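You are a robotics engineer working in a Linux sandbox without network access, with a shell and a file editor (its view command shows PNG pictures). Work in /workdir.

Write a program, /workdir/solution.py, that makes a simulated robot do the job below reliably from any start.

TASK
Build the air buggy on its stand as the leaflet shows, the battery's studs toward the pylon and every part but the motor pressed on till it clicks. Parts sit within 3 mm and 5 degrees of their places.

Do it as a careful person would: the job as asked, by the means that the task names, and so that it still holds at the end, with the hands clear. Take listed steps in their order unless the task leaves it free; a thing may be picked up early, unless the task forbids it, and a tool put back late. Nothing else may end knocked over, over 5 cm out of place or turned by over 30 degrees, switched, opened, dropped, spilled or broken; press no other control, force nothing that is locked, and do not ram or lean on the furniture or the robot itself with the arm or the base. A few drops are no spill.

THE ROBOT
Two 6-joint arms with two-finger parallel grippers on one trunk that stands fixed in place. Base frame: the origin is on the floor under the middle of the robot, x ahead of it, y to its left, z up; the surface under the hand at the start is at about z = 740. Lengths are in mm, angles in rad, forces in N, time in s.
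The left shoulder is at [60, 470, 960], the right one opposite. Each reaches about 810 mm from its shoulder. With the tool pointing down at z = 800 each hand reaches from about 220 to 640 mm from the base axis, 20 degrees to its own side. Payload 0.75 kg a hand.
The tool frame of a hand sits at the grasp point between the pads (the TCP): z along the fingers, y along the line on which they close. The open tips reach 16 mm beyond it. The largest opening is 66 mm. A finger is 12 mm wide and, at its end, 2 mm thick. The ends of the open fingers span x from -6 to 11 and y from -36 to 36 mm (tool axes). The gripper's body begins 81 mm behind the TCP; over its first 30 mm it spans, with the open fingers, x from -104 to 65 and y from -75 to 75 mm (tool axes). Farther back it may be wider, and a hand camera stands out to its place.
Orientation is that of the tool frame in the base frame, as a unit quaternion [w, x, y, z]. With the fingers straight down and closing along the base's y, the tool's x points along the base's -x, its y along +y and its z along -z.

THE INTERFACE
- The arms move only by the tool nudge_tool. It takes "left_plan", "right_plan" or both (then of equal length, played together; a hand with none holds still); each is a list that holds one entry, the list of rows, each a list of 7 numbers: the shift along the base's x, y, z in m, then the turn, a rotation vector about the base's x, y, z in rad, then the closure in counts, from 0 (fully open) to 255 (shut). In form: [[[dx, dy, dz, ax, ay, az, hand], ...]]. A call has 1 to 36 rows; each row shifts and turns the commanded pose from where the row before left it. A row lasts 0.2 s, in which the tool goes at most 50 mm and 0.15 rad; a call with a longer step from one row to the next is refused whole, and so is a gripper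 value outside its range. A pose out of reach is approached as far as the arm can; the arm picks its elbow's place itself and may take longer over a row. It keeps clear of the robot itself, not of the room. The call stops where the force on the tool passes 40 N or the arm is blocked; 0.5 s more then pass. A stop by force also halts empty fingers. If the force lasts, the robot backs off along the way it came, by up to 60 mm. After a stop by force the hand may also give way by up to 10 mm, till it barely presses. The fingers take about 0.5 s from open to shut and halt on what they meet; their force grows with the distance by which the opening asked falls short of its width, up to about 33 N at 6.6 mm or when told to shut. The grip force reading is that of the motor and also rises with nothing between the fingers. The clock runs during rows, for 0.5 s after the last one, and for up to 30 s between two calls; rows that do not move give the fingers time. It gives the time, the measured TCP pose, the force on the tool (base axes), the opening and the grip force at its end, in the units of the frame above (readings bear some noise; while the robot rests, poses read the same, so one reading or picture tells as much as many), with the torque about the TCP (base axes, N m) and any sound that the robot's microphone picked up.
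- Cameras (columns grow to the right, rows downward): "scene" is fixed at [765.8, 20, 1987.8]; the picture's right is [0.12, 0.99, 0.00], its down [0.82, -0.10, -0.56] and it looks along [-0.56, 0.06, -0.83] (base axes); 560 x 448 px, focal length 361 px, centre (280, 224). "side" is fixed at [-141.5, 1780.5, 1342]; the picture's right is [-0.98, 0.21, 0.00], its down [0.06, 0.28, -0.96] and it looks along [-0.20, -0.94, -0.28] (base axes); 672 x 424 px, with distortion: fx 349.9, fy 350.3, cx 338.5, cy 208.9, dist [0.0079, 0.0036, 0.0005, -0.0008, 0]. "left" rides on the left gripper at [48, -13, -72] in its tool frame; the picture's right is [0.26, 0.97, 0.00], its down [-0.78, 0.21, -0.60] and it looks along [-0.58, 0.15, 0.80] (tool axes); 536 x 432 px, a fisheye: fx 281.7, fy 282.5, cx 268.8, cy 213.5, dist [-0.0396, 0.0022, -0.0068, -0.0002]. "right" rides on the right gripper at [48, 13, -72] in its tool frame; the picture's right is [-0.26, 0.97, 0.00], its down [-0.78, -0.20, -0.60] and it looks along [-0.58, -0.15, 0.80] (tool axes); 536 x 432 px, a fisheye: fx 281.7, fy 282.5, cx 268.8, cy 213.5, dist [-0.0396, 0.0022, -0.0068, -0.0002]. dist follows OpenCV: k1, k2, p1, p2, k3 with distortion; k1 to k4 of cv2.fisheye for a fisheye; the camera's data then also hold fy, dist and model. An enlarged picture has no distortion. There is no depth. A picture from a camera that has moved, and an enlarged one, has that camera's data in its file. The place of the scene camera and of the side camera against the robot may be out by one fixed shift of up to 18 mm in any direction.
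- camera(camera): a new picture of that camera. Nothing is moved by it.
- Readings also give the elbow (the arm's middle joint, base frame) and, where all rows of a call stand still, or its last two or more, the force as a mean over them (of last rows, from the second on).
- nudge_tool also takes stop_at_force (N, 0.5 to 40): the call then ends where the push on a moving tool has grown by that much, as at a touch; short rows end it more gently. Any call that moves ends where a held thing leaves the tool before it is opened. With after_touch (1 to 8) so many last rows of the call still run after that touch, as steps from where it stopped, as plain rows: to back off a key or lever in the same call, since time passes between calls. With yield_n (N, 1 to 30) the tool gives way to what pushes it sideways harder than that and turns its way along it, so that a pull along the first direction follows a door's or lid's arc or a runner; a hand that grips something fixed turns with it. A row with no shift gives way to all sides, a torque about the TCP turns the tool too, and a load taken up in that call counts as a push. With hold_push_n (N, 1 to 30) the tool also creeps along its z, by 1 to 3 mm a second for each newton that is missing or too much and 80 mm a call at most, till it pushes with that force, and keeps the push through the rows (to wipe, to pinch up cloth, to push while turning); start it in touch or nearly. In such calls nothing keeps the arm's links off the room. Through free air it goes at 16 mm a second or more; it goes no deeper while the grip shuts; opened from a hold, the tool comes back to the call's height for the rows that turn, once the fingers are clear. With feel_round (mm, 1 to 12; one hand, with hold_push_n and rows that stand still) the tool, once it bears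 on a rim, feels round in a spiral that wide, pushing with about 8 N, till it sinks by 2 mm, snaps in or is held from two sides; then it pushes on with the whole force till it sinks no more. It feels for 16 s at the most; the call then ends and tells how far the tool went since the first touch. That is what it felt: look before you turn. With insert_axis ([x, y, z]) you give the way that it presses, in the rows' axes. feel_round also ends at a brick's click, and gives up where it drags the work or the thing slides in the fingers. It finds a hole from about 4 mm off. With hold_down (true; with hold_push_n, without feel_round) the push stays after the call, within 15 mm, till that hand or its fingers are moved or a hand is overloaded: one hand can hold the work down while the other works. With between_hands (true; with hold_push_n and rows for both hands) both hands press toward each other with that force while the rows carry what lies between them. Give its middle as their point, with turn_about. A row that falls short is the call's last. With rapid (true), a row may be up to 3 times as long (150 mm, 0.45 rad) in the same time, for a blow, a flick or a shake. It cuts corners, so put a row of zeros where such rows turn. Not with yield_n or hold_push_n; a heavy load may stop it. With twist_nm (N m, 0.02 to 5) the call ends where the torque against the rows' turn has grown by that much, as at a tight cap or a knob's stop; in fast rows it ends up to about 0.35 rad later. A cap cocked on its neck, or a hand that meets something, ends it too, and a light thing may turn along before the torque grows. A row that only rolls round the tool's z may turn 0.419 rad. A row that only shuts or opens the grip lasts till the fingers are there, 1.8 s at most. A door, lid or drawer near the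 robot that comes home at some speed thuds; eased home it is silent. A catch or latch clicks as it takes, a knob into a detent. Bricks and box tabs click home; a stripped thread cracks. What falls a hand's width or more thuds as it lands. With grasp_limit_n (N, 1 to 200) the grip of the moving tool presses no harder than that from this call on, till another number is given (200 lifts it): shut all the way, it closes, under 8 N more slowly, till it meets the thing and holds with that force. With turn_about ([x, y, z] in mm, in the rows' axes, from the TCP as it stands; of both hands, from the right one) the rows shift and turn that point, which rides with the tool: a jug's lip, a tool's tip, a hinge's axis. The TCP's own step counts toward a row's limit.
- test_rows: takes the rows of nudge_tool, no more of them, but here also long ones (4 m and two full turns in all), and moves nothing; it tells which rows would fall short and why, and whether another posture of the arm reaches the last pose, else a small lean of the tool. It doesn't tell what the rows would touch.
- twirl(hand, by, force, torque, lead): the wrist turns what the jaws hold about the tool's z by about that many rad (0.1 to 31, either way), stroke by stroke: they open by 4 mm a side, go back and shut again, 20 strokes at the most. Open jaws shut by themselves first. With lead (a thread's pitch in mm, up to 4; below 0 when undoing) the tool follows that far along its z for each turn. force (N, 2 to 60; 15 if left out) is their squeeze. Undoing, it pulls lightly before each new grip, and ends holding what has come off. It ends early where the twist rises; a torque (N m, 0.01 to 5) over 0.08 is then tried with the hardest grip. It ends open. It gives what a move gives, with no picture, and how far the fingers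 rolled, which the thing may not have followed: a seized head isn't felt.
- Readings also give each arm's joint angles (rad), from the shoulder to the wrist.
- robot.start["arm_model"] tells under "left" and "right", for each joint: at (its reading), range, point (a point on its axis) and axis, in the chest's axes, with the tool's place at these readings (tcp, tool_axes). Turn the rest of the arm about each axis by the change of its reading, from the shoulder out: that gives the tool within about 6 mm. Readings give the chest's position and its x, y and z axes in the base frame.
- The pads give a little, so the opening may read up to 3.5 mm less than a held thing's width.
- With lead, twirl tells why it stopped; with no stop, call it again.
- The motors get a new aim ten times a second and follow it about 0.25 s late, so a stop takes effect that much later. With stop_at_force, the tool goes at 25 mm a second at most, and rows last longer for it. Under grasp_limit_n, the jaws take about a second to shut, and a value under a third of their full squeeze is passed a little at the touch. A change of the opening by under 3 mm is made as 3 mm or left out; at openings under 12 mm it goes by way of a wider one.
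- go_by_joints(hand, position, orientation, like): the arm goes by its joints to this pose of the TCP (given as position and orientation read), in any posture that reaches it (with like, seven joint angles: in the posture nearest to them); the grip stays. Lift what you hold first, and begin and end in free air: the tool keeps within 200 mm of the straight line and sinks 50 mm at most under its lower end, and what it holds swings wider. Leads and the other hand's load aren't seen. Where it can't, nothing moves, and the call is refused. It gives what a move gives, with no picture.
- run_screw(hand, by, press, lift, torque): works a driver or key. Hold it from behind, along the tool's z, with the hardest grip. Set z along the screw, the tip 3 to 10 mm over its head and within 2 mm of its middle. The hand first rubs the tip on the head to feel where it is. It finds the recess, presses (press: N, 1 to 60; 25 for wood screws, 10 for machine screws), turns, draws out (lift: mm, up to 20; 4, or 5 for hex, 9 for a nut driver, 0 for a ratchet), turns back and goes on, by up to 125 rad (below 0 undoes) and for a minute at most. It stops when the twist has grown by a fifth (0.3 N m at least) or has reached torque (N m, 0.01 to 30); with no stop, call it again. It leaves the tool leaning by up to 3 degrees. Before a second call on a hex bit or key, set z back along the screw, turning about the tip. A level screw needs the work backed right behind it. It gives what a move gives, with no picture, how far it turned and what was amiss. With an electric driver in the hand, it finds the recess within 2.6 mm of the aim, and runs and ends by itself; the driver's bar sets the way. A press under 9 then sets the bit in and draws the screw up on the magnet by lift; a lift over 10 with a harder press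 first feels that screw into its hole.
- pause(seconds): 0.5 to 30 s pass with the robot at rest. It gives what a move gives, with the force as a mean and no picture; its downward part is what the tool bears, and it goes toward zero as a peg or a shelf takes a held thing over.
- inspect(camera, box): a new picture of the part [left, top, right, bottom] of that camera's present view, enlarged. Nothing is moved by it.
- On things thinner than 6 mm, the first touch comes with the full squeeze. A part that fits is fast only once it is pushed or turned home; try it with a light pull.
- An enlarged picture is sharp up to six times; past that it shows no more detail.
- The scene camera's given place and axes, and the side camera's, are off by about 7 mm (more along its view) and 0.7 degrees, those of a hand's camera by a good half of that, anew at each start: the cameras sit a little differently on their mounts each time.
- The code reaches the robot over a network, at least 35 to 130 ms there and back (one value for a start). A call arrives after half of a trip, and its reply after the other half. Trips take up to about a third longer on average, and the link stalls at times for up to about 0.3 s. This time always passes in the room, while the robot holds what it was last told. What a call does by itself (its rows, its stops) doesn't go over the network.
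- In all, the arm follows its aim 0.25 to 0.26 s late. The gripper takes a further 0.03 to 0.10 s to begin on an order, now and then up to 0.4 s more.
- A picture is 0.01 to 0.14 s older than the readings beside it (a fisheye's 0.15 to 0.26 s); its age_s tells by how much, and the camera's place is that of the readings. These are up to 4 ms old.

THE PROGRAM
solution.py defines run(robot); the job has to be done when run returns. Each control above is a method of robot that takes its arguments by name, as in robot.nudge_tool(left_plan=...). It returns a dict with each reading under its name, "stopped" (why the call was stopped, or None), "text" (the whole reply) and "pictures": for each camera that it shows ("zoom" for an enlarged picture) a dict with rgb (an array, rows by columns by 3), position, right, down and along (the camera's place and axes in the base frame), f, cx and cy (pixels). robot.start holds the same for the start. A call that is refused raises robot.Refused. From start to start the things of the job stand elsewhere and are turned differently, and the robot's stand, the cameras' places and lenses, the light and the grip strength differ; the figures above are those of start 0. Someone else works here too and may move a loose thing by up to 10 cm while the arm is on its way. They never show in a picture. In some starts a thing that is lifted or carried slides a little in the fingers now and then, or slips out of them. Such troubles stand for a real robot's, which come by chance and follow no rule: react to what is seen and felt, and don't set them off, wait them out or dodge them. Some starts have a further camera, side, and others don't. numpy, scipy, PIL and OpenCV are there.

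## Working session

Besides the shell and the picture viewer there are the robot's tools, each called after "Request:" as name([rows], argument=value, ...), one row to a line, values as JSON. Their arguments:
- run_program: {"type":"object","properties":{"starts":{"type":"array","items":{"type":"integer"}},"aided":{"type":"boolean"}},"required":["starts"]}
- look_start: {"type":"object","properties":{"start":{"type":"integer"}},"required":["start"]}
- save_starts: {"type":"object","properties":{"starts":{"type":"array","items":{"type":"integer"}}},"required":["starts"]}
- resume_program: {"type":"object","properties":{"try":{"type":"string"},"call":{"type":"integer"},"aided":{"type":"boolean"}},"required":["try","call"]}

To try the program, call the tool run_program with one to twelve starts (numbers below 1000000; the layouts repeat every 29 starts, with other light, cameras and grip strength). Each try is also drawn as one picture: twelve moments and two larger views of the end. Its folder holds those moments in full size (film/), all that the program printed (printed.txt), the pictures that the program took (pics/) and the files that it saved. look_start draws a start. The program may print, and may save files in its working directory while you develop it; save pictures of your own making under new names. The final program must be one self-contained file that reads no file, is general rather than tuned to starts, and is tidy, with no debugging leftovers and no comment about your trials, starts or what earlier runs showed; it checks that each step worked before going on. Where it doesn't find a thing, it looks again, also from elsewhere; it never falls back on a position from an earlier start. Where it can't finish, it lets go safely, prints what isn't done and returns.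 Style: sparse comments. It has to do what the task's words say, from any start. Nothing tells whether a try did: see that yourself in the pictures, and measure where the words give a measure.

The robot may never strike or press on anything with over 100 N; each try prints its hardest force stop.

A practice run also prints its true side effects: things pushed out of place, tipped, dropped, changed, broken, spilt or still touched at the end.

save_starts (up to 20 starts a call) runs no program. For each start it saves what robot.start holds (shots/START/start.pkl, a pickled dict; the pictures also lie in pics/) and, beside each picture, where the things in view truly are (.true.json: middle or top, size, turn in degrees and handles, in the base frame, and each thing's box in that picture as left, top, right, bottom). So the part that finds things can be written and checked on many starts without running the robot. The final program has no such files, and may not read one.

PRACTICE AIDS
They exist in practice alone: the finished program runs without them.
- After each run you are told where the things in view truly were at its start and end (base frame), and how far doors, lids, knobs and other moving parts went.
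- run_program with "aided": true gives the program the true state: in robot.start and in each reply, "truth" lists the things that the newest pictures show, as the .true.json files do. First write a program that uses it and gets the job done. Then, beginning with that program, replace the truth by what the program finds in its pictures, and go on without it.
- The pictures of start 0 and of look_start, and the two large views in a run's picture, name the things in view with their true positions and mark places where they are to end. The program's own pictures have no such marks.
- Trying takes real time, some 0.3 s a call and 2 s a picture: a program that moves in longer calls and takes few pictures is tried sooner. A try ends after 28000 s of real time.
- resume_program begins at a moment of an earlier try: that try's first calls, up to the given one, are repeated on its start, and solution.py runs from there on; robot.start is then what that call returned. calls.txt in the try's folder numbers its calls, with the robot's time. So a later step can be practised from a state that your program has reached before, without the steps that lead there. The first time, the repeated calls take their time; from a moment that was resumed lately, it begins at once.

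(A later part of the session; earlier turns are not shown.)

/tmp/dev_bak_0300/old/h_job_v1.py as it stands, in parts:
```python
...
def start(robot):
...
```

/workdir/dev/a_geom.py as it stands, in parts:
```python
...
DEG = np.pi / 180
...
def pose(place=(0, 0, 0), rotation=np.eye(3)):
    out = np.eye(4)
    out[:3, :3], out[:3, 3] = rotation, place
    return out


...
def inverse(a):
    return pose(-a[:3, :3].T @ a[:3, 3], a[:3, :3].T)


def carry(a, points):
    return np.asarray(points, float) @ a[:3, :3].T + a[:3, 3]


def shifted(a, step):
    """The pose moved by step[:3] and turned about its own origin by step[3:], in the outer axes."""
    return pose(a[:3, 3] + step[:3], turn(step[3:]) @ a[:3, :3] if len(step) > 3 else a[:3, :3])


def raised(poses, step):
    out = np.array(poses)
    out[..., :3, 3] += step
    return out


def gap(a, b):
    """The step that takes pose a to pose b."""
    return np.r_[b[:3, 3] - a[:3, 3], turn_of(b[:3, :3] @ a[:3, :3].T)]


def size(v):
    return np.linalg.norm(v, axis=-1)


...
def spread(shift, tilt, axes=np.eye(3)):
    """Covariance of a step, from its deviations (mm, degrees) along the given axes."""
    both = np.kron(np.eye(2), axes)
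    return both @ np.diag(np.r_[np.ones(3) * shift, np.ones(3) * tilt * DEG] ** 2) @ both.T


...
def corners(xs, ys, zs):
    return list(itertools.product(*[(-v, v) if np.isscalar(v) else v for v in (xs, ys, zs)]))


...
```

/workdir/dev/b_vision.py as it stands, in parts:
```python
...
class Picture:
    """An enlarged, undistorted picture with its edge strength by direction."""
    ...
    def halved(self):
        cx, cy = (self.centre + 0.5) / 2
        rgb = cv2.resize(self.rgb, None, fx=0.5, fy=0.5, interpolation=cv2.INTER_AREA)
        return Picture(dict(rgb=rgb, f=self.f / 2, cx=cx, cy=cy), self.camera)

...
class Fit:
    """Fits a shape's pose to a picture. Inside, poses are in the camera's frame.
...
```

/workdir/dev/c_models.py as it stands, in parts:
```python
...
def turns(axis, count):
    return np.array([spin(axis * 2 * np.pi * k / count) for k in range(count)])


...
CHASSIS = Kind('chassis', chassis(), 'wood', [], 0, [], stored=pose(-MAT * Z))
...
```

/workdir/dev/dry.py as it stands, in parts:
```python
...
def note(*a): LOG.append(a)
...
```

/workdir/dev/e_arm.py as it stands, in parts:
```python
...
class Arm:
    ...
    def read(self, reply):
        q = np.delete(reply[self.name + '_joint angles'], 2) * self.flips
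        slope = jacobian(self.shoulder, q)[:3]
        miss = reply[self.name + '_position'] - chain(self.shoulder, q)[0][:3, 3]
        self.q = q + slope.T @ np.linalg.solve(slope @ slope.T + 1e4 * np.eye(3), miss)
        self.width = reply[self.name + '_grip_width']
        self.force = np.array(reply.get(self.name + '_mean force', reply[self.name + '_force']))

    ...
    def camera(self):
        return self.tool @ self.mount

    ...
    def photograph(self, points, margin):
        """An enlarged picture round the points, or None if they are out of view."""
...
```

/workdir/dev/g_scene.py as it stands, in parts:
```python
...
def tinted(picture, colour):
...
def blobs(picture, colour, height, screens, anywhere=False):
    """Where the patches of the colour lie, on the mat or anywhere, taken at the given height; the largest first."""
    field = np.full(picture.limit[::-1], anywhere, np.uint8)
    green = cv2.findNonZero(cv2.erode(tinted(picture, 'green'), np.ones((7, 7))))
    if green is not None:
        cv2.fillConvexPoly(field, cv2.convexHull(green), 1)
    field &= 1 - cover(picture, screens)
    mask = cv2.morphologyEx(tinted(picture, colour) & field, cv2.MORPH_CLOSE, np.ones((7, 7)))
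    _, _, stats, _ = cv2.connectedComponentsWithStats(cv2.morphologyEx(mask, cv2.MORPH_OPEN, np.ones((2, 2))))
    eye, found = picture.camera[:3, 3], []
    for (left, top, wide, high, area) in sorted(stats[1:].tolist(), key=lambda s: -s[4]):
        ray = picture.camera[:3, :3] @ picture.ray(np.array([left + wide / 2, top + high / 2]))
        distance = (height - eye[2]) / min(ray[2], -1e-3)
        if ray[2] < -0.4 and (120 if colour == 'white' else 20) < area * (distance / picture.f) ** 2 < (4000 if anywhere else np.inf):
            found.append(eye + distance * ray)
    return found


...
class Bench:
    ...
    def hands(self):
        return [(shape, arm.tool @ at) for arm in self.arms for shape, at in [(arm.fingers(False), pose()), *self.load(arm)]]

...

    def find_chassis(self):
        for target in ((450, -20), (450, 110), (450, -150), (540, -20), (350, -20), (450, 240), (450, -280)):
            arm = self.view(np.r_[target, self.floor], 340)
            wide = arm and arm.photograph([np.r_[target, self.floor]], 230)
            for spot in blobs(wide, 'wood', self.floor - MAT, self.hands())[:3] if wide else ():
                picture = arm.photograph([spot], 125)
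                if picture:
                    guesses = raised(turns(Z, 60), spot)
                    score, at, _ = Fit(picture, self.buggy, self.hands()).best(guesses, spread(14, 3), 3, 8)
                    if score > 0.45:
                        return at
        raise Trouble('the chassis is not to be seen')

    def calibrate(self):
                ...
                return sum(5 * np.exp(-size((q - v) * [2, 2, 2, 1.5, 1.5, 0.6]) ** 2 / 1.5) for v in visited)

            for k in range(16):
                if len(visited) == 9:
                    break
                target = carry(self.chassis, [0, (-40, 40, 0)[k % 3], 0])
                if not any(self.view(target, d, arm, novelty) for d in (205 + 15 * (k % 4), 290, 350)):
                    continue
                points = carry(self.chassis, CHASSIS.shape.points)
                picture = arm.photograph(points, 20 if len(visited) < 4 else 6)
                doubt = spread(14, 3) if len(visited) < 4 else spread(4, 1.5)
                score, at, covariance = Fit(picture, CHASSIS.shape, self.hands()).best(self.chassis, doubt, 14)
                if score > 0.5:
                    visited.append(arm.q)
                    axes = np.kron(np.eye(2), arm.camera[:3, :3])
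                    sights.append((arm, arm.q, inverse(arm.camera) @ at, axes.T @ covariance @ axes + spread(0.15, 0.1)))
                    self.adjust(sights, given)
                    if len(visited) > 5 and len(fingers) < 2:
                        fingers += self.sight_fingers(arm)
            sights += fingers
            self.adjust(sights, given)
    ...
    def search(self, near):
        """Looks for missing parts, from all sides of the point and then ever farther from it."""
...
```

View /workdir/pics/b.png

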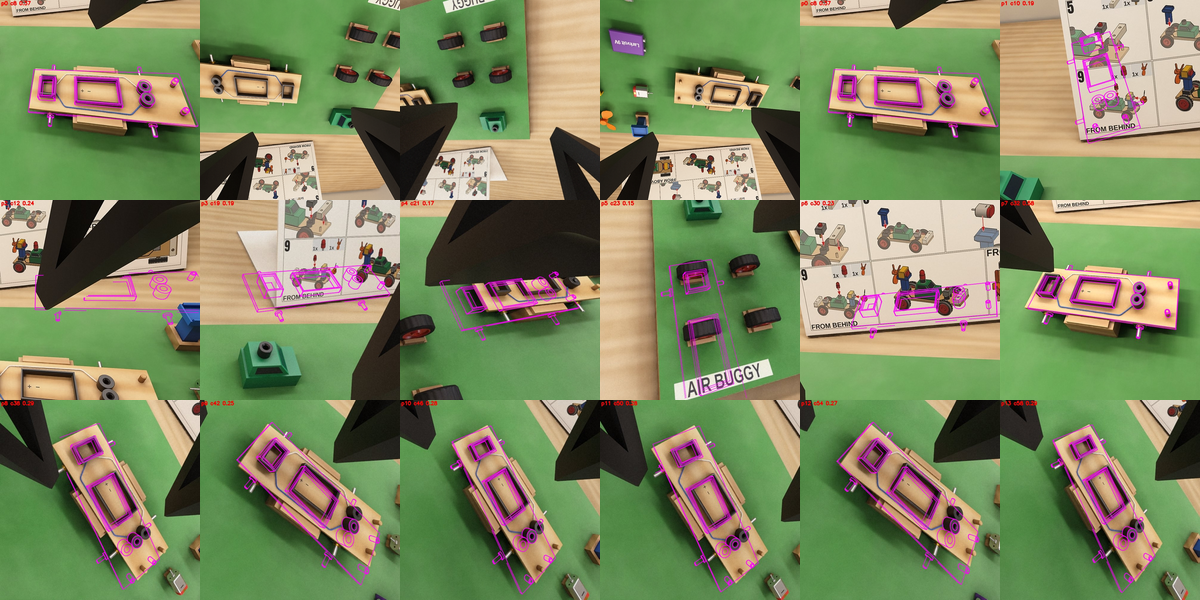

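View /workdir/pics/a.png

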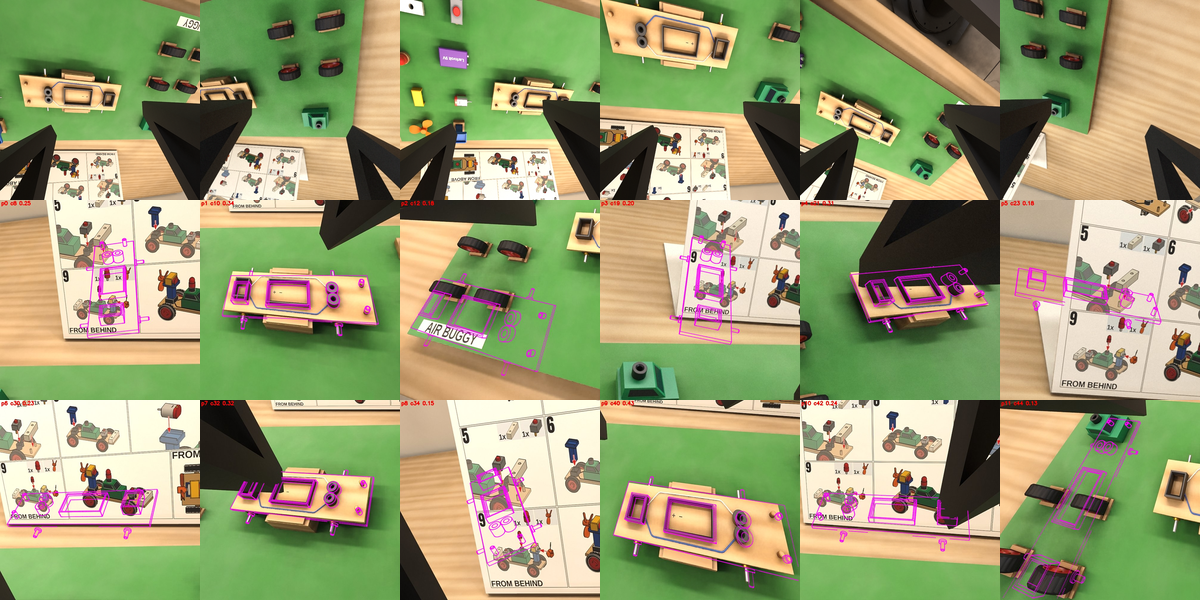

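```bash
cd /workdir; cat dev/b_vision.py; cat dev/lib.py; sed -n 1,110p dev/a_geom.py; cat runs/040_start64/pics/012_zoom.json
```

```text
# ---------------------------------------------------------------- pictures

class Picture:
    """An enlarged, undistorted picture with its edge strength by direction."""

    def __init__(self, data, camera=np.eye(4)):
        self.camera = camera
        self.rgb, self.f, self.centre = data['rgb'], data['f'], np.array([data['cx'], data['cy']]) - 0.5
        self.limit = np.array(self.rgb.shape[1::-1])
        self.smooth = cv2.GaussianBlur(self.rgb.astype(np.float32), (0, 0), 0.9)
        gx, gy = (cv2.Sobel(self.smooth, -1, *order, scale=1 / 8) for order in ((1, 0), (0, 1)))
        self.tensor = np.dstack([(gx * gx).sum(2), (gx * gy).sum(2), (gy * gy).sum(2)])
        light = cv2.GaussianBlur(self.smooth.mean(2), (0, 0), 3)
        self.floor = 0.9 + 0.016 * light + 0.8 * np.sqrt(np.median(self.tensor[..., 0] + self.tensor[..., 2]))
        self.maps = {}

    def halved(self):
        cx, cy = (self.centre + 0.5) / 2
        rgb = cv2.resize(self.rgb, None, fx=0.5, fy=0.5, interpolation=cv2.INTER_AREA)
        return Picture(dict(rgb=rgb, f=self.f / 2, cx=cx, cy=cy), self.camera)

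    def project(self, points):
        return self.f * points[:, :2] / np.maximum(points[:, 2:], 1) + self.centre

    def ray(self, pixel):
        return unit(np.r_[(pixel - self.centre) / self.f, 1])

    def inside(self, pixels, border=4):
        return ((pixels > border) & (pixels < self.limit - 1 - border)).all(-1)

    def shows(self, points):
        """Whether the body that the points span may be in view."""
        low, high = (edge * points[:, 2:] / self.f for edge in (-self.centre, self.limit - self.centre))
        return not ((points[:, :2] < low).all(0).any() or (points[:, :2] > high).all(0).any())

    @staticmethod
    def strength(tensor, nx, ny, floor):
        across = tensor[..., 0] * nx * nx + 2 * tensor[..., 1] * nx * ny + tensor[..., 2] * ny * ny
        along = tensor[..., 0] + tensor[..., 2] - across
        clean = np.maximum(np.sqrt(np.abs(across)) - 1.5 * np.sqrt(np.abs(along)), 0) / floor
        return np.sqrt(np.abs(across)), clean ** 2 / (1 + clean ** 2)

    def edges_near(self, pixels, normals, reach):
        """For each pixel the offset along its normal to the likeliest edge, and how sure that edge is."""
        steps = np.arange(-np.ceil(reach) - 1, np.ceil(reach) + 1.1, 0.5)
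        grid = (pixels[:, None] + steps[:, None] * normals[:, None]).astype(np.float32)
        tensor, floor = (cv2.remap(m, grid, None, cv2.INTER_LINEAR, borderMode=cv2.BORDER_REPLICATE)
                         for m in (self.tensor, self.floor))
        raw, sure = self.strength(tensor, normals[:, :1], normals[:, 1:], floor)
        before, here, after = raw[:, :-4], raw[:, 2:-2], raw[:, 4:]
        peak = (here >= raw[:, 1:-3]) & (here > raw[:, 3:-1]) & (here > before) & (here > after)
        best = (peak * sure[:, 2:-2] * np.exp(-(steps[2:-2] / reach) ** 2 * 1.5)).argmax(1)
        pick = np.arange(len(pixels)), best
        fine = 0.5 * (after[pick] - before[pick]) / np.maximum(2 * here[pick] - before[pick] - after[pick], 1e-6)
        return steps[2:-2][best] + np.clip(fine, -0.6, 0.6), (peak * sure[:, 2:-2])[pick]

    def votes(self, pixels, normals, weights, reach, cell):
        """Mean edge support of the pixels for each shift by whole cells within the reach."""
        if cell not in self.maps:
            angles = np.arange(12) * np.pi / 12
            maps = [self.strength(self.tensor, np.float32(np.cos(a)), np.float32(np.sin(a)), self.floor)[1] for a in angles]
            self.maps[cell] = np.stack([cv2.GaussianBlur(cv2.dilate(m, np.ones((cell | 1, cell | 1))), (0, 0), 0.5 * cell)
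                                        [::cell, ::cell] for m in maps])
        n = int(np.ceil(reach / cell))
        windows = np.lib.stride_tricks.sliding_window_view(
            np.pad(self.maps[cell], ((0, 0), (n, n + 1), (n, n + 1))), (2 * n + 1, 2 * n + 1), axis=(1, 2))
        way = np.round(np.arctan2(normals[:, 1], normals[:, 0]) * 12 / np.pi).astype(int) % 12
        u, v = np.round(pixels / cell).astype(int).T
        return np.tensordot(weights / weights.sum(), windows[way, v, u], 1), np.arange(-n, n + 1) * cell


class Fit:
    """Fits a shape's pose to a picture. Inside, poses are in the camera's frame.

    screens are (shape, pose) pairs that may hide it; riders are shapes that hide it and move with it.
    A pose in which less than `least` mm of edges show scores lower for it.
    """

    def __init__(self, picture, shape, screens=(), riders=(), least=0):
        self.picture, self.shape, self.riders, self.least = picture, shape, riders, least
        self.screens = [(solid, inverse(at) @ picture.camera) for s, at in screens for solid in s.solids
                        if picture.shows(carry(inverse(picture.camera) @ at, solid.points))]
        self.middles = np.array([carry(inverse(back), solid.middle) for solid, back in self.screens])
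        self.radii = np.array([solid.radius for solid, _ in self.screens])

    def samples(self, at):
        eye = inverse(at)[:3, 3]
        index = self.shape.seen(eye)
        for shape in self.riders:
            index = index[~shape.hides(self.shape.at[index], eye)]
        if self.screens:
            middle = carry(at, self.shape.middle)
            along = (self.middles @ middle / (middle @ middle)).clip(0, 1)
            for k in np.flatnonzero(size(self.middles - along[:, None] * middle) < self.radii + self.shape.radius):
                solid, back = self.screens[k]
                index = index[~solid.blocks(carry(back @ at, self.shape.at[index]), back[:3, 3])]
        return index

    def trace(self, at, index):
        points = carry(at, self.shape.at[index])
        pixels = self.picture.project(points)
        run = self.picture.project(points + self.shape.run[index] @ at[:3, :3].T) - pixels
        keep = self.picture.inside(pixels) & (points[:, 2] > 15)
        return points[keep], pixels[keep], unit(run[keep, ::-1] * [1, -1]), size(run[keep])

    def length(self, at):
        """How many mm of edges show in this pose of the base frame."""
        at = inverse(self.picture.camera) @ at
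        return self.trace(at, self.samples(at))[3].sum() * size(at[:3, 3]) / self.picture.f

    def slide(self, at, index, reach):
        """The edge support after the best of the sideways shifts up to the reach (mm), and that pose."""
        points, pixels, normals, length = self.trace(at, index)
        if len(points) < 12:
            return 0, at
        scale = self.picture.f / np.median(points[:, 2])
        reach = max(reach * scale, 4)
        thin = slice(None, None, len(points) // 300 + 1)
        votes, shifts = self.picture.votes(pixels[thin], normals[thin], length[thin], reach, 2 if reach < 25 else 4 if reach < 60 else 6)
        votes = votes * (1 - 0.1 * (shifts[:, None] ** 2 + shifts ** 2) / reach ** 2)
        v, u = np.unravel_index(votes.argmax(), votes.shape)
        return votes.max() * length.sum() / max(length.sum(), self.least * scale), shifted(at, np.array([shifts[u], shifts[v], 0]) / scale)

    def equations(self, at, index, reach):
        points, pixels, normals, length = self.trace(at, index)
        if not len(points):
            return np.zeros((0, 6)), length, length, length
        offset, sure = self.picture.edges_near(pixels, normals, reach)
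        slope = np.c_[normals, -(normals * points[:, :2]).sum(1) / points[:, 2]] * (self.picture.f / points[:, 2:])
        return np.c_[slope, np.cross(points - at[:3, 3], slope)], offset, sure, length

    def refine(self, at, prior, doubt, reaches=(9, 7, 5, 4, 3, 2.5, 2, 2)):
        """Returns the share of the edges that the picture bears out, the pose and its covariance."""
        belief = np.linalg.inv(doubt)
        for k, reach in enumerate(reaches):
            if k % 4 == 0:
                index = self.samples(at)
            slope, offset, sure, length = self.equations(at, index, reach)
            step, pull = np.zeros(6), gap(at, prior)
            for _ in range(3):
                weight = sure * length / 25 / (1 + ((offset - slope @ step) / (0.3 * reach)) ** 2) ** 2
                firm = belief + slope.T @ (slope * weight[:, None])
                step = np.linalg.solve(firm, belief @ pull + slope.T @ (weight * offset))
            at = shifted(at, step)
        support = (length * np.minimum(2 * sure, 1) * np.exp(-((offset - slope @ step) / 1.4) ** 2)).sum()
        return support / (max(length.sum(), self.least * self.picture.f / size(at[:3, 3])) + 60), at, np.linalg.inv(firm)

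    def best(self, guesses, doubt, tries=8, keep=4):
        """The best fit near any of the guessed poses. Takes and gives poses and covariances in the base frame."""
        camera = self.picture.camera
        axes = np.kron(np.eye(2), camera[:3, :3])
        doubt = axes.T @ doubt @ axes
        reach = 2.5 * np.sqrt(np.diag(doubt)[:2].max())
        draws = np.random.default_rng(0).normal(size=(tries, 6)) @ np.linalg.cholesky(doubt).T
        draws[0], starts = 0, []
        for prior in inverse(camera) @ np.reshape(guesses, (-1, 4, 4)):
            index, ray = self.samples(prior), unit(prior[:3, 3])
            starts += [(*self.slide(shifted(prior, np.r_[ray * (ray @ d[:3]), d[3:]]), index, reach), prior) for d in draws]
        fits = []
        for _, at, prior in sorted(starts, key=lambda s: -s[0])[:keep]:
            score, at, covariance = self.refine(at, prior, doubt)
            fits.append((score - 0.002 * gap(prior, at) @ np.linalg.solve(doubt, gap(prior, at)), at, prior))
        _, at, prior = max(fits, key=lambda f: f[0])
        score, at, covariance = self.refine(at, prior, doubt, (5, 3, 2, 2))
        shown(self, at, score)  #dev
        return score, camera @ at, axes @ covariance @ axes.T
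import os; os.environ["OMP_NUM_THREADS"]=os.environ["OPENBLAS_NUM_THREADS"]="1"
import glob,pickle,os
_d=os.path.dirname(os.path.abspath(__file__))
for _f in sorted(glob.glob(_d+'/[a-y]_*.py')): exec(compile(open(_f).read(),_f,'exec'))
from PIL import Image,ImageDraw
def campose(p): return pose(p['position'],np.array([p['right'],p['down'],p['along']]).T)
def overlay(pic,items,scale=1,rot=180,text='',crop=None):
    im=cv2.resize(np.ascontiguousarray(pic.rgb),None,fx=scale,fy=scale,interpolation=cv2.INTER_CUBIC)
    allp=[]
    for fit,at,col in items:
        pts,px,n,l=fit.trace(pic,at,fit.samples(at)); allp.append(px)
        for p,nn,ll in zip(px,n,l):
            t=np.array([-nn[1],nn[0]])*min(ll,6)*0.3
            a=((p+0.5-t)*scale-0.5)*16; b=((p+0.5+t)*scale-0.5)*16
            cv2.line(im,tuple(int(v) for v in a),tuple(int(v) for v in b),col,1,cv2.LINE_AA,4)
    im=Image.fromarray(im)
    if crop:
        px=np.vstack(allp)*scale; c=(px.min(0)+px.max(0))/2; w=(px.max(0)-px.min(0)).max()/2+12*scale
        im=im.crop((int(c[0]-w),int(c[1]-w),int(c[0]+w),int(c[1]+w))).resize((crop,crop),Image.LANCZOS)
    im=im.rotate(rot); ImageDraw.Draw(im).text((3,3),text,fill=(255,0,255)); return im
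def sheet(ims,cols,out='/workdir/pics/a.png'):
    w=max(i.width for i in ims);h=max(i.height for i in ims)
    M=Image.new('RGB',(w*cols,h*((len(ims)+cols-1)//cols)))
    for k,i in enumerate(ims): M.paste(i,((k%cols)*w,(k//cols)*h))
    M.save(out)
np.set_printoptions(precision=2,suppress=True,linewidth=170)
"""Builds the air buggy with two soft arms, guided by edge models fitted to the hand cameras' pictures.

Lengths are in mm, angles in rad, forces in N. Poses are 4x4 matrices. Every part is modelled as it
sits on the finished buggy: x across it, y toward the pylon, z up.
"""
import contextlib
import functools
import itertools

import cv2
import numpy as np
from scipy.spatial import ConvexHull
from scipy.spatial.transform import Rotation

X, Y, Z = np.eye(3)
DEG = np.pi / 180


class Trouble(Exception):
    pass


# ---------------------------------------------------------------- poses

def turn(vector):
    return cv2.Rodrigues(np.asarray(vector, float))[0]


def turn_of(matrix):
    return Rotation.from_matrix(matrix).as_rotvec()


def pose(place=(0, 0, 0), rotation=np.eye(3)):
    out = np.eye(4)
    out[:3, :3], out[:3, 3] = rotation, place
    return out


def spin(vector):
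    return pose(rotation=turn(vector))


def inverse(a):
    return pose(-a[:3, :3].T @ a[:3, 3], a[:3, :3].T)


def carry(a, points):
    return np.asarray(points, float) @ a[:3, :3].T + a[:3, 3]


def shifted(a, step):
    """The pose moved by step[:3] and turned about its own origin by step[3:], in the outer axes."""
    return pose(a[:3, 3] + step[:3], turn(step[3:]) @ a[:3, :3] if len(step) > 3 else a[:3, :3])


def raised(poses, step):
    out = np.array(poses)
    out[..., :3, 3] += step
    return out


def gap(a, b):
    """The step that takes pose a to pose b."""
    return np.r_[b[:3, 3] - a[:3, 3], turn_of(b[:3, :3] @ a[:3, :3].T)]


def size(v):
    return np.linalg.norm(v, axis=-1)


def unit(v):
    return v / (size(v)[..., None] + 1e-12)


def skew(v):
    return np.cross(np.eye(3), v)


def lever(frame, point):
    """What a step of the frame, in its own axes, does to a pose that rides on it at the point."""
    axes = frame[:3, :3]
    return np.block([[axes, skew(frame[:3, 3] - point) @ axes], [0 * axes, axes]])


def spread(shift, tilt, axes=np.eye(3)):
    """Covariance of a step, from its deviations (mm, degrees) along the given axes."""
    both = np.kron(np.eye(2), axes)
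    return both @ np.diag(np.r_[np.ones(3) * shift, np.ones(3) * tilt * DEG] ** 2) @ both.T


# ---------------------------------------------------------------- shapes

class Solid:
    """A convex piece of a shape. A plain one only hides or blocks; a dull one shows no edges but its outline."""

    def __init__(self, points, plain=False, dull=False):
        hull = ConvexHull(np.asarray(points, float))
        self.points, self.plain, self.dull = hull.points[hull.vertices], plain, dull
        self.planes = np.unique(hull.equations.round(5), axis=0)
        self.low, self.high, self.volume = self.points.min(0), self.points.max(0), hull.volume
        self.middle = (self.low + self.high) / 2
        self.radius = size(self.points - self.middle).max()
        normals = hull.equations[:, :3]
        self.edges = [(*hull.points[np.delete(hull.simplices[i], k)], normals[i], normals[j])
                      for i, near in enumerate(hull.neighbors) for k, j in enumerate(near)
                      if i < j and normals[i] @ normals[j] < 0.9999]

    def distance(self, points):
        return (points @ self.planes[:, :3].T + self.planes[:, 3]).max(1)

{"position": [315.5, -106.7, 1063.5], "right": [-0.0951, 0.9694, 0.2264], "down": [0.7463, -0.0811, 0.6606], "along": [0.6587, 0.2318, -0.7158], "f": 562.7, "cx": 380.7, "cy": 488.5, "age_s": 0.213}
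```

```bash
cd /workdir/dev; cat > /tmp/ds.py <<'E'
import sys; sys.path.insert(0,'/workdir/dev')
from lib import *
import json,re
shown=lambda *a:None
import lib; lib.shown=shown; lib.note=lambda *a:None
LAY={}
for (dx,dy),ss in {(0,-150):(2,5,28),(0,-100):(6,13,16,19,23,26),(0,-50):(1,10,11,27),(0,0):(0,7,9,12,21,22),(0,50):(4,14,15,24),(50,-150):(17,18),(50,-50):(20,),(50,0):(3,25),(100,-150):(8,)}.items():
    for s in ss: LAY[s]=(dx,dy)
def load(f):
    d=json.load(open(f)); d['rgb']=np.array(Image.open(f[:-5]+'.png').convert('RGB'))
    ax=Rotation.from_matrix(np.array([d['right'],d['down'],d['along']]).T).as_matrix()
    return Picture(d,pose(d['position'],ax))
def truth(run):
    dx,dy=LAY[int(re.search(r'start(\d+)',run).group(1))%29]
    return pose([430+dx,25+dy,797.])
def chassis_pics(run,limit=150):
    out=[]
    for f in sorted(glob.glob(run+'/pics/*_zoom.json')):
        if int(os.path.basename(f).split('_')[0])>limit: continue
        d=json.load(open(f)); w,h=Image.open(f[:-5]+'.png').size
        cam=pose(d['position'],np.array([d['right'],d['down'],d['along']]).T)
        p=carry(inverse(cam)@truth(run),corners(28,(-98,85),[0]))
        px=d['f']*p[:,:2]/p[:,2:]+[d['cx'],d['cy']]
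        if (px>-25).all() and (px<np.array([w,h])+25).all() and np.ptp(px,axis=0).max()>0.45*w: out.append(f)
    return out
E
cat > /tmp/t1.py <<'E'
exec(open('/tmp/ds.py').read())
import time
runs=sorted(glob.glob('/workdir/runs/040_*'))+sorted(glob.glob('/workdir/runs/034_*'))
for r in runs:
    F=chassis_pics(r); print(os.path.basename(r),len(F),[os.path.basename(f)[:3] for f in F[:6]])
p=load(F[0]); print(p.rgb.shape)
E
python /tmp/t1.py
```

```text
040_start55 19 ['007', '009', '017', '024', '031', '038']
040_start56 18 ['007', '011', '019', '026', '041', '054']
040_start57 13 ['009', '017', '024', '031', '037', '045']
040_start58 16 ['009', '017', '023', '030', '036', '043']
040_start59 19 ['007', '009', '017', '024', '031', '039']
040_start60 19 ['009', '025', '039', '047', '052', '057']
040_start61 14 ['009', '023', '028', '035', '042', '049']
040_start62 20 ['009', '016', '021', '027', '035', '041']
040_start63 19 ['009', '017', '024', '031', '039', '045']
040_start64 8 ['007', '012', '026', '039', '047', '049']
040_start65 15 ['009', '017', '023', '028', '035', '048']
040_start66 18 ['017', '024', '032', '040', '047', '055']
034_start38 16 ['009', '017', '023', '030', '036', '043']
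034_start40 16 ['007', '009', '017', '024', '031', '075']
034_start41 19 ['009', '017', '023', '030', '036', '043']
034_start44 16 ['009', '023', '028', '034', '043', '051']
034_start45 19 ['007', '009', '017', '024', '029', '034']
034_start47 16 ['007', '009', '017', '024', '031', '039']
034_start48 18 ['007', '009', '017', '024', '029', '034']
034_start50 17 ['009', '017', '023', '030', '036', '043']
034_start51 14 ['009', '017', '023', '037', '065', '082']
034_start52 14 ['007', '009', '025', '037', '047', '049']
034_start53 17 ['009', '016', '022', '027', '035', '041']
034_start54 16 ['011', '019', '026', '031', '038', '044']
(536, 536, 3)
```

```bash
cd /workdir/dev; cat > /tmp/t2.py <<'E'
exec(open('/tmp/ds.py').read())
import time
def old(pic,g,wide):
    return Fit(pic,CHASSIS.shape).best(g,spread(14,3),*((3,8) if wide else (14,)))
def new(pic,g,wide):
    doubt=spread(18,4.5)
    at=Fit(pic.halved(),CHASSIS.shape).best(g,doubt,*((4,12) if wide else (40,10)))[1]
    fit=Fit(pic,CHASSIS.shape)
    best=fit.best(at,doubt/4,8)
    for scale in (1,0.25,1):
        if best[0]>0.62: break
        best=max(best,fit.best(best[1],doubt*scale,40,10),key=lambda b:b[0])
    return best
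runs=(sorted(glob.glob('/workdir/runs/040_*'))+sorted(glob.glob('/workdir/runs/034_*')))[int(sys.argv[1])::2]
for r in runs:
    F=chassis_pics(r); F=F[:3]+F[-3:-2]; line=os.path.basename(r)
    for f in F:
        pic=load(f); T=truth(r); res=[]
        t=time.time(); ref=new(pic,shifted(T,np.array([0,0,0,0,0,.05])),False); t1=time.time()-t
        o=old(pic,shifted(T,np.array([0,0,0,0,0,.05])),False)
        eye=pic.camera[:3,3]; m=carry(ref[1],[0,-6,0]); spot=eye+(m-eye)*(797-eye[2])/(m[2]-eye[2])
        g=raised(turns(Z,60),spot+[3,3,0])
        t=time.time(); n2=new(pic,g,True); t2=time.time()-t; o2=old(pic,g,True)
        e=gap(T,ref[1])
        line+=f' | {o[0]:.2f}>{ref[0]:.2f} {o2[0]:.2f}>{n2[0]:.2f} e{size(e[:3]):.0f},{size(e[3:])/DEG:.0f} {t1:.0f}s{t2:.0f}'
    print(line,flush=True)
E
(python /tmp/t2.py 0 > /tmp/o0 2>&1 & python /tmp/t2.py 1 > /tmp/o1 2>&1; wait); cat /tmp/o0 /tmp/o1 | sed 's/0\././g'
```

```text
040_start55 | .64>.64 .64>.64 e8,2 1s2 | .72>.72 .72>.72 e8,2 1s2 | .64>.64 .64>.64 e9,3 1s2 | .84>.84 .84>.84 e14,3 1s2
040_start57 | .72>.72 .72>.72 e4,2 1s2 | .79>.79 .79>.79 e1,3 1s2 | .76>.76 .76>.76 e10,3 1s2 | .77>.77 .77>.77 e7,1 1s2
040_start59 | .68>.68 .68>.68 e15,4 1s2 | .76>.76 .76>.76 e15,4 1s2 | .68>.68 .68>.68 e7,3 1s2 | .84>.84 .84>.84 e6,4 1s2
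040_start61 | .65>.65 .60>.65 e14,3 1s2 | .70>.70 .55>.70 e24,7 1s2 | .54>.70 .35>.70 e16,7 1s2 | .78>.78 .78>.78 e7,3 1s2
040_start63 | .72>.72 .72>.72 e5,1 1s2 | .79>.79 .79>.79 e3,3 1s2 | .46>.78 .78>.78 e2,4 1s2 | .79>.79 .79>.79 e8,0 1s2
040_start65 | .62>.62 .62>.62 e13,3 1s2 | .76>.76 .76>.76 e6,2 1s2 | .81>.81 .81>.81 e8,2 1s2 | .83>.83 .40>.63 e10,3 1s2
034_start38 | .70>.70 .58>.70 e18,3 1s2 | .72>.72 .72>.72 e9,2 1s2 | .80>.80 .80>.80 e6,1 1s2 | .80>.80 .80>.80 e12,3 1s2
034_start41 | .72>.72 .72>.72 e5,1 1s2 | .72>.72 .73>.73 e9,2 1s2 | .73>.73 .73>.73 e8,3 1s2 | .80>.80 .80>.80 e5,1 1s2
034_start45 | .62>.62 .62>.62 e13,4 1s2 | .68>.68 .68>.68 e13,4 1s2 | .72>.72 .49>.72 e8,4 1s2 | .79>.79 .79>.79 e12,3 1s2
034_start48 | .64>.64 .64>.64 e12,4 1s2 | .71>.71 .71>.71 e12,5 1s2 | .74>.74 .74>.74 e7,2 1s2 | .74>.76 .45>.76 e15,5 1s2
034_start51 | .69>.69 .69>.69 e11,2 1s2 | .74>.74 .74>.74 e17,4 1s2 | .79>.80 .47>.80 e19,3 1s2 | .83>.83 .83>.83 e8,2 1s2
034_start53 | .58>.58 .58>.58 e14,3 4s5 | .39>.67 .68>.68 e4,6 1s2 | .27>.76 .76>.76 e15,6 1s2 | .79>.78 .79>.78 e10,4 2s2
040_start56 | .68>.68 .68>.68 e12,2 1s2 | .78>.78 .78>.78 e12,2 1s2 | .64>.64 .41>.64 e4,5 1s2 | .82>.82 .82>.82 e14,2 1s2
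040_start58 | .72>.72 .72>.72 e13,3 1s2 | .70>.70 .70>.70 e11,1 1s2 | .75>.75 .75>.75 e13,2 1s2 | .80>.80 .40>.80 e15,3 1s2
040_start60 | .31>.77 .77>.77 e24,7 1s2 | .42>.42 .42>.42 e17,5 4s4 | .30>.78 .63>.78 e21,8 1s2 | .70>.70 .70>.70 e10,5 1s2
040_start62 | .24>.61 .60>.61 e14,8 3s4 | .62>.75 .75>.75 e8,2 1s2 | .64>.64 .64>.64 e9,2 1s2 | .30>.69 .50>.69 e18,8 1s2
040_start64 | .65>.65 .65>.65 e5,4 1s2 | .74>.74 .74>.74 e6,4 1s2 | .46>.46 .31>.46 e7,4 3s4 | .52>.81 .81>.81 e8,4 1s2
040_start66 | .81>.81 .53>.81 e8,3 1s2 | .75>.75 .55>.75 e5,3 1s2 | .80>.80 .79>.80 e9,3 1s2 | .76>.76 .50>.76 e4,2 1s2
034_start40 | .65>.65 .65>.65 e14,3 1s2 | .74>.74 .74>.74 e14,3 1s2 | .61>.61 .61>.61 e12,5 3s4 | .84>.84 .84>.84 e9,2 1s2
034_start44 | .64>.64 .64>.64 e6,2 1s2 | .77>.77 .77>.77 e13,2 1s2 | .73>.73 .73>.73 e9,2 1s2 | .79>.79 .79>.79 e4,2 1s2
034_start47 | .53>.54 .53>.54 e13,6 3s4 | .65>.65 .65>.65 e13,6 1s2 | .84>.84 .50>.84 e17,7 1s2 | .43>.81 .43>.81 e15,7 1s2
034_start50 | .70>.70 .70>.70 e7,3 1s2 | .75>.75 .75>.75 e8,5 1s2 | .72>.73 .73>.73 e8,5 1s2 | .76>.77 .76>.77 e7,2 1s2
034_start52 | .62>.62 .63>.63 e8,3 1s2 | .70>.70 .70>.70 e8,3 1s3 | .76>.77 .76>.77 e24,4 1s2 | .81>.81 .81>.81 e15,3 1s3
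034_start54 | .66>.66 .66>.66 e8,2 1s2 | .62>.62 .28>.62 e15,4 4s4 | .71>.71 .38>.71 e20,4 1s2 | .83>.83 .83>.83 e3,2 1s2
```

```bash
cd /workdir; ./ed <<'E'
sub('g_scene.py',("""    green = cv2.findNonZero(cv2.erode(tinted(picture, 'green'), np.ones((7, 7))))
""","""    _, labels, stats, _ = cv2.connectedComponentsWithStats(cv2.erode(tinted(picture, 'green'), np.ones((7, 7))))
    green = cv2.findNonZero(np.uint8((labels > 0) & (stats[labels, 4] > 0.01 * labels.size)))
"""),
("""    def find_chassis(self):
""","""    def sight_chassis(self, picture, guesses, tries):
        \"\"\"Fits the chassis from guesses that may be far off, coarsely at first and then in round after round.\"\"\"
        if not picture:
            return 0, None, None
        coarse, fine = (Fit(p, CHASSIS.shape, self.hands()) for p in (picture.halved(), picture))
        doubt = spread(18, 4.5)
        best = fine.best(coarse.best(guesses, doubt, tries, 12)[1], doubt / 4)
        for share in (1, 0.25, 1):
            if 0.25 < best[0] < 0.7:
                best = max(best, fine.best(best[1], share * doubt, 40, 10), key=lambda b: b[0])
        note('chassis', best[0])  #dev
        return best

    def find_chassis(self):
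"""),
("""                picture = arm.photograph([spot], 125)
                if picture:
                    guesses = raised(turns(Z, 60), spot)
                    score, at, _ = Fit(picture, self.buggy, self.hands()).best(guesses, spread(14, 3), 3, 8)
                    if score > 0.45:
                        return at
""","""                score, at, _ = self.sight_chassis(arm.photograph([spot], 125), raised(turns(Z, 60), spot), 4)
                if score > 0.47:
                    return at
"""),
("""                points = carry(self.chassis, CHASSIS.shape.points)
                picture = arm.photograph(points, 20 if len(visited) < 4 else 6)
                doubt = spread(14, 3) if len(visited) < 4 else spread(4, 1.5)
                score, at, covariance = Fit(picture, CHASSIS.shape, self.hands()).best(self.chassis, doubt, 14)
""","""                picture = arm.photograph(carry(self.chassis, CHASSIS.shape.points), 20 if len(visited) < 4 else 6)
                score, at, covariance = self.sight_chassis(picture, self.chassis, 40)
"""))
E
./lg2 040_start56 566 600 'in ' ; echo; ./lg2 040_start56 822 895 | cut -c1-110
```

```text
1940 lines
[567 p200 924s] part battery 0.92 [-0.14 0.24 0.04 0.85 0.23 0.52]
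[567 p200 924s] CHECKPOINT 567 cab
[567 p200 925s] plan cab 0.80
[567 p200 925s] do lP30
[574 p202 934s] part cab 0.17 [-16.04 0.51 2.78 22.54 0.05 -8.56]
[574 p202 934s] TROUBLE the cab is not where it was
[581 p203 941s] review 0.71 [0.89 0.33 0.12 -0.11 0.19 -0.]
[587 p205 946s] try cab 0 24 0.82 [487.94 93.87 763.6] [-0. -0. 1.] 0.00 0.62
[587 p205 946s] found cab 0.82 [487.94 93.87 763.6] [-0. -0. 1.]
[591 p229 951s] examine cab [0.93] [488.18 94.34 764.09] [-0. -0. 1.]
[599 p230 959s] examine cab [1.77] [487.5 94.52 763.97] [-0. 0. 1.]

[825 p273 1180s] part motor 0.61 [-0.05 0.07 -0.15 0.29 -0.65 -0.17]
[825 p273 1180s] plan motor 2.30
[825 p273 1180s] do rS19
[828 p274 1186s] buggy 0.76 [-0.47 -1.25 0.07 -0.03 -0.03 -0.07]
[830 p276 1188s] part motor 0.63 [0.02 0. -0.05 0.01 -0.09 -0.04]
[833 p277 1191s] buggy 0.80 [-0.31 -0.85 0.02 0.03 -0.1 -0.06]
[835 p279 1193s] part motor 0.64 [0.01 0.01 -0.03 0.06 -0.07 -0.06]
[836 p279 1193s] in 12.43 [-0.68 -0.22 0.] [0.03 0.16 0.02] [0.8 1.6 -0.2]
[837 p279 1193s] in 9.34 [0.24 0.93 -0.] [0.27 -0.05 0.07] [5.9 6.7 0.6]
[838 p279 1194s] in 8.67 [-0.05 0.22 0.] [-0.25 -0.27 0.05] [3.4 5.7 -1.1]
[839 p279 1194s] in 8.38 [-0.48 -0.11 0.] [-0.35 -0.18 0.1] [4.1 5.4 0.3]
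[840 p279 1194s] in 6.73 [-1.93 1.42 0.01] [0.13 0.39 0.] [4.9 5.7 -0.3]
[841 p279 1195s] in 5.83 [-0.69 0.79 0.] [0.09 0.29 -0.04] [2.6 3.3 0.]
[842 p279 1195s] in 5.82 [-0.41 0.28 0.] [0.02 0.34 -0.06] [5.7 5.3 0.4]
[843 p279 1196s] in 3.86 [-0. -0.02 0.] [-0.38 -0.19 0.52] [4.8 6. -0.5]
[844 p279 1196s] in 3.36 [-0.36 -0.29 0.] [-0.47 -0.09 0.58] [5.5 5. 0.4]
[845 p279 1196s] in 0.83 [-0.01 0.24 -0.] [-0.1 0.39 0.04] [6. 6.8 -0.2]
[846 p279 1197s] bear 2 -0.17 [0.21 0.57 -0.] [-0.05 0.38 -0.04] [1.4 3.9 1.4]
[847 p279 1197s] bear 3 0.08 [0.44 0.55 -0.] [-0.26 0.15 -0.14] [-3.8 -2.7 -0.1]
[848 p279 1198s] seated 0 3.87 [-0.04 -0.34 0.] [-0.3 0.11 -0.29] [-5. -4.9 -0.9]
[849 p279 1199s] TROUBLE the motor did not go home
[851 p279 1200s] plan motor 6.33
[851 p279 1200s] do rS19
[854 p280 1203s] buggy 0.77 [-0.6 -0.9 0.17 0.04 -0.01 -0.08]
[856 p283 1206s] part motor 0.59 [0.01 0.01 -0.12 0.04 -0.02 -0.1]
[859 p284 1209s] buggy 0.74 [-0.52 -0.96 0.11 -0.02 0.08 -0.17]
[861 p286 1210s] part motor 0.63 [0.02 -0.03 0.05 -0.06 -0.02 -0.05]
[862 p286 1211s] in 9.55 [0.39 -0.06 -0.] [-0.22 0.06 -0.16] [-2.5 -3.4 1.1]
[863 p286 1211s] in 7.87 [-1.21 -2.26 0.01] [-0.44 0.24 -0.15] [-6.2 -5.7 -1.1]
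[864 p286 1211s] in 7.57 [-1.39 -1.76 0.01] [-0.3 0.11 0.31] [2.6 3.3 0.5]
[865 p286 1212s] in 3.48 [0.87 1.15 -0.01] [0.37 -0.47 0.26] [-1.5 -0.5 -1.]
[866 p286 1212s] in -0.46 [1.01 0.39 -0.01] [0.28 -0.05 -0.12] [4.6 5.1 4.4]
[867 p286 1213s] bear 2 -0.52 [0.71 -0.06 -0.] [-0.26 0.06 -0.13] [4.7 4.6 6.1]
[868 p286 1213s] bear 3 -0.52 [0.7 -0.07 -0.] [-0.43 0.05 0.12] [4.7 6.5 7.1]
[869 p286 1213s] seated 0 3.27 [0.37 -0.56 -0.] [-0.37 0.03 0.09] [-6.3 -7.3 -0.7]
[870 p286 1214s] TROUBLE the motor did not go home
[875 p286 1218s] plan motor 8.78
[875 p286 1218s] do rR20
[878 p289 1221s] part motor 0.63 [0.15 -0.12 -0.31 -0.5 -3.65 -0.25]
[882 p289 1224s] down [-0.3 -0.28 0.43 -0.2 0.01 -0.12] [-1.5 -1.5 3.6]
[890 p313 1228s] examine motor [0.34 0.27 0.14 0.14] [314.03 -29.06 771.23] [0.01 -0.02 1.]
[894 p317 1231s] examine motor [0.67 0.6] [314.59 -29.07 772.51] [-0.05 -0.01 1.]
```

```bash
cd /workdir; ./lg2 040_start59 610 650 'in '; for s in 58 61 62; do echo == $s; grep -n -B22 -A1 "motor did not" runs/040_start$s/log.txt | head -26 | grep -E " in | bear |seated|part |buggy" | sed -E 's/^[0-9]+.//; s/ +/ /g; s/\[ /[/g; s/ \]/]/g' | cut -c1-105; done
```

```text
[614 p233 1027s] examine battery [2.05 1.8] [370.43 -194.73 762.36] [-0.01 0. 1.]
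[614 p233 1028s] plan battery 1.53
[614 p233 1028s] do rP10
[618 p235 1034s] part battery 0.04 [-1.05 -6.41 -0.39 0.66 -0.15 0.91]
[618 p235 1034s] TROUBLE the battery is not where it was
[625 p236 1038s] review 0.78 [0.6 -0.23 -0.2 -0.01 0.08 0.98]
[631 p238 1042s] try battery 0 24 0.82 [349.07 -250.7 762.09] [-0. -0.01 1.] 0.00 0.01
[631 p238 1042s] found battery 0.82 [349.07 -250.7 762.09] [-0. -0.01 1.]
[635 p262 1045s] examine battery [0.67 0.62] [349.09 -250.75 762.52] [-0.01 -0.01 1.]
[639 p264 1049s] examine battery [1.13 1.06] [349.4 -251.46 761.61] [0. -0. 1.]
[643 p266 1055s] examine battery [1.58 1.48] [348.05 -250.61 762.27] [-0.01 0. 1.]
[643 p266 1055s] plan battery 1.83
[643 p266 1055s] do rP10
[648 p267 1061s] part battery 0.84 [0.83 0.26 0.38 0.35 -0.09 -0.11]
== 58
[764 p288 1118s] buggy 0.81 [-0.18 -0.42 0.1 -0.08 -0.3 0.04]
[766 p289 1120s] part pylon 0.89 [-0.07 0.24 -0.58 0.31 -0.15 -0.69]
[770 p290 1124s] part motor 0.67 [0.06 0.24 0.29 -0.07 1.04 -0.05]
[783 p291 1130s] part motor 0.63 [0.45 0.27 1.1 -0.33 -2.35 0.5]
[786 p292 1136s] buggy 0.75 [-0.37 -0.75 0.3 -0.18 -0.28 0.04]
[788 p294 1138s] part motor 0.61 [-0.03 0.07 -0.09 0.27 -0.07 -0.03]
[791 p295 1140s] buggy 0.73 [-0.3 -0.61 0.09 -0.23 -0.32 0.07]
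[793 p297 1142s] part motor 0.62 [0.02 -0.04 -0. 0.03 -0.15 -0.]
[794 p297 1143s] in 3.14 [-0.19 0.31 -0.] [0.45 -0.33 0.02] [-6.3 -5.8 0.5]
[795 p297 1143s] in 1.01 [-0.69 -0.18 -0.] [0.1 0.02 -0.04] [2.9 3.4 2.1]
[796 p297 1144s] in 0.93 [-0.82 -0.47 -0.] [-0.01 0.08 -0.] [2. 1.9 2.1]
[797 p297 1145s] bear 2 0.98 [-0.74 -0.23 -0.] [-0.03 -0.04 -0.11] [-2.1 -1.7 3.4]
[798 p297 1145s] bear 3 0.80 [-1.02 -0.33 -0.01] [0.06 0.06 0.02] [-3.8 -2.7 4.6]
[799 p297 1146s] seated 0 2.89 [-1.5 -0.34 -0.01] [0.21 0.1 -0.05] [-1.5 -2. 0.3]
== 61
[811 p237 1206s] part motor 0.78 [0.56 0.22 0.5 0.07 -3.35 0.49]
[814 p238 1211s] buggy 0.75 [0.1 -0.42 0.33 -0.21 -0.17 -0.06]
[816 p240 1213s] part motor 0.76 [0. -0.02 -0.03 0.02 -0.04 0.01]
[819 p241 1215s] buggy 0.75 [-0.27 -0.49 0.4 -0.22 -0.06 -0.02]
[821 p243 1217s] part motor 0.77 [-0. -0.01 0. -0.02 -0. 0.03]
[822 p243 1217s] in 8.43 [0.48 -1.04 0.] [-0.07 0.37 -0.45] [-3.1 -2.6 0.3]
[823 p243 1218s] in 8.53 [-0.1 -0.63 0.] [-0.08 0.24 -0.28] [-4.4 -3.8 0.6]
[824 p243 1218s] in 6.72 [-0.63 -0.35 0.] [-0.03 0.08 -0.11] [-3.3 -2.4 2.]
[825 p243 1218s] in 3.96 [1.59 0.53 -0.] [0.32 -0.76 -0.16] [-6.9 -7.1 1.]
[826 p243 1219s] in 2.24 [1.31 0.82 -0.] [0.4 -0.84 -0.14] [-6.9 -5.9 2.4]
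[827 p243 1219s] in 1.47 [-0.77 0.07 0.] [0.21 0.08 -0.2] [-2.5 -3. 2.4]
[828 p243 1220s] in 1.40 [-0.99 -0.25 0.] [0.1 0.14 -0.17] [-3.9 -3.8 2.3]
[829 p243 1220s] in 1.42 [-1.06 -0.27 0.] [-0.03 0.13 -0.21] [0.6 1. 2.6]
[830 p243 1221s] in 1.39 [-1.21 -0.45 0.] [-0.09 0.16 -0.19] [-1.3 -1.5 2.9]
[831 p243 1221s] in 1.30 [-1.3 -0.52 0.] [-0.1 0.17 -0.17] [-1.5 -1.6 3.]
[832 p243 1222s] bear 2 1.33 [-1.52 -0.39 0.] [-0.3 -0.11 -0.03] [4.2 2.4 2.5]
[833 p243 1222s] bear 3 1.25 [-1.52 -0.45 0.] [-0.46 -0.04 -0.18] [3.3 2.3 3.2]
[834 p243 1223s] seated 0 4.34 [-2.31 -0.56 0.] [-0.26 0.04 -0.06] [-1.1 -1.4 0.2]
== 62
[805 p246 1159s] part motor 0.77 [0.12 -0.5 0.94 0.05 2.45 0.31]
[808 p247 1164s] buggy 0.71 [-0.42 -0.85 -0.18 0.1 0.02 0.65]
[810 p249 1165s] part motor 0.80 [0.01 -0.04 0. -0. 0.06 -0.06]
[813 p250 1168s] buggy 0.76 [-0.57 -0.8 -0.29 0.06 0.07 0.53]
[815 p252 1170s] part motor 0.81 [0.01 -0.01 -0. 0.01 0.03 -0.05]
[816 p252 1170s] in 5.87 [0.69 0.88 0.] [0.32 -0.06 -0.31] [-3.6 -4.4 1.2]
[817 p252 1171s] in 6.99 [-0.67 -0.73 -0.] [-0.27 0.08 0.09] [0.6 1.3 2.]
[818 p252 1171s] in 6.70 [-0.54 -0.67 -0.] [-0.25 0.06 0.11] [0.1 -0.2 0.7]
[819 p252 1171s] in 5.01 [0.29 0.87 0.] [0.32 -0.01 -0.15] [-6.2 -6.2 -0.3]
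[820 p252 1172s] in 4.46 [-0.54 0.16 -0.] [0.15 0.09 0.09] [-0.1 0. 1.3]
[821 p252 1172s] in 3.87 [0.23 -0.46 0.] [-0.09 -0.06 -0.02] [-0.2 1. 1.5]
[822 p252 1172s] in 1.51 [1.01 0.09 0.] [-0.17 -0.25 -0.07] [0.1 -0.9 3.1]
[823 p252 1173s] in 1.32 [0.64 -0.3 0.] [0.09 -0.2 0.42] [-4.9 -5.8 4.6]
[824 p252 1174s] in 1.34 [0.2 -0.85 0.] [-0.33 0.2 -0.14] [-3.1 -3.7 3.4]
[825 p252 1174s] in 1.17 [-0.09 -0.96 -0.] [-0.38 -0.14 0.27] [-1. -0.8 4.2]
[826 p252 1175s] in 0.97 [-0.21 -0.86 -0.] [-0.36 -0.06 0.21] [-0.4 -1.2 7.7]
[827 p252 1175s] bear 2 1.15 [-0.11 -0.77 -0.] [-0.23 -0.24 0.37] [-3.8 -4.5 3.8]
[828 p252 1176s] bear 3 1.18 [-0.16 -0.89 -0.] [-0.52 -0.3 0.23] [1.3 0.7 6.1]
[829 p252 1176s] seated 0 2.68 [0.39 -0.94 0.] [-0.17 -0.16 0.01] [-2.3 -1.1 0.6]
```

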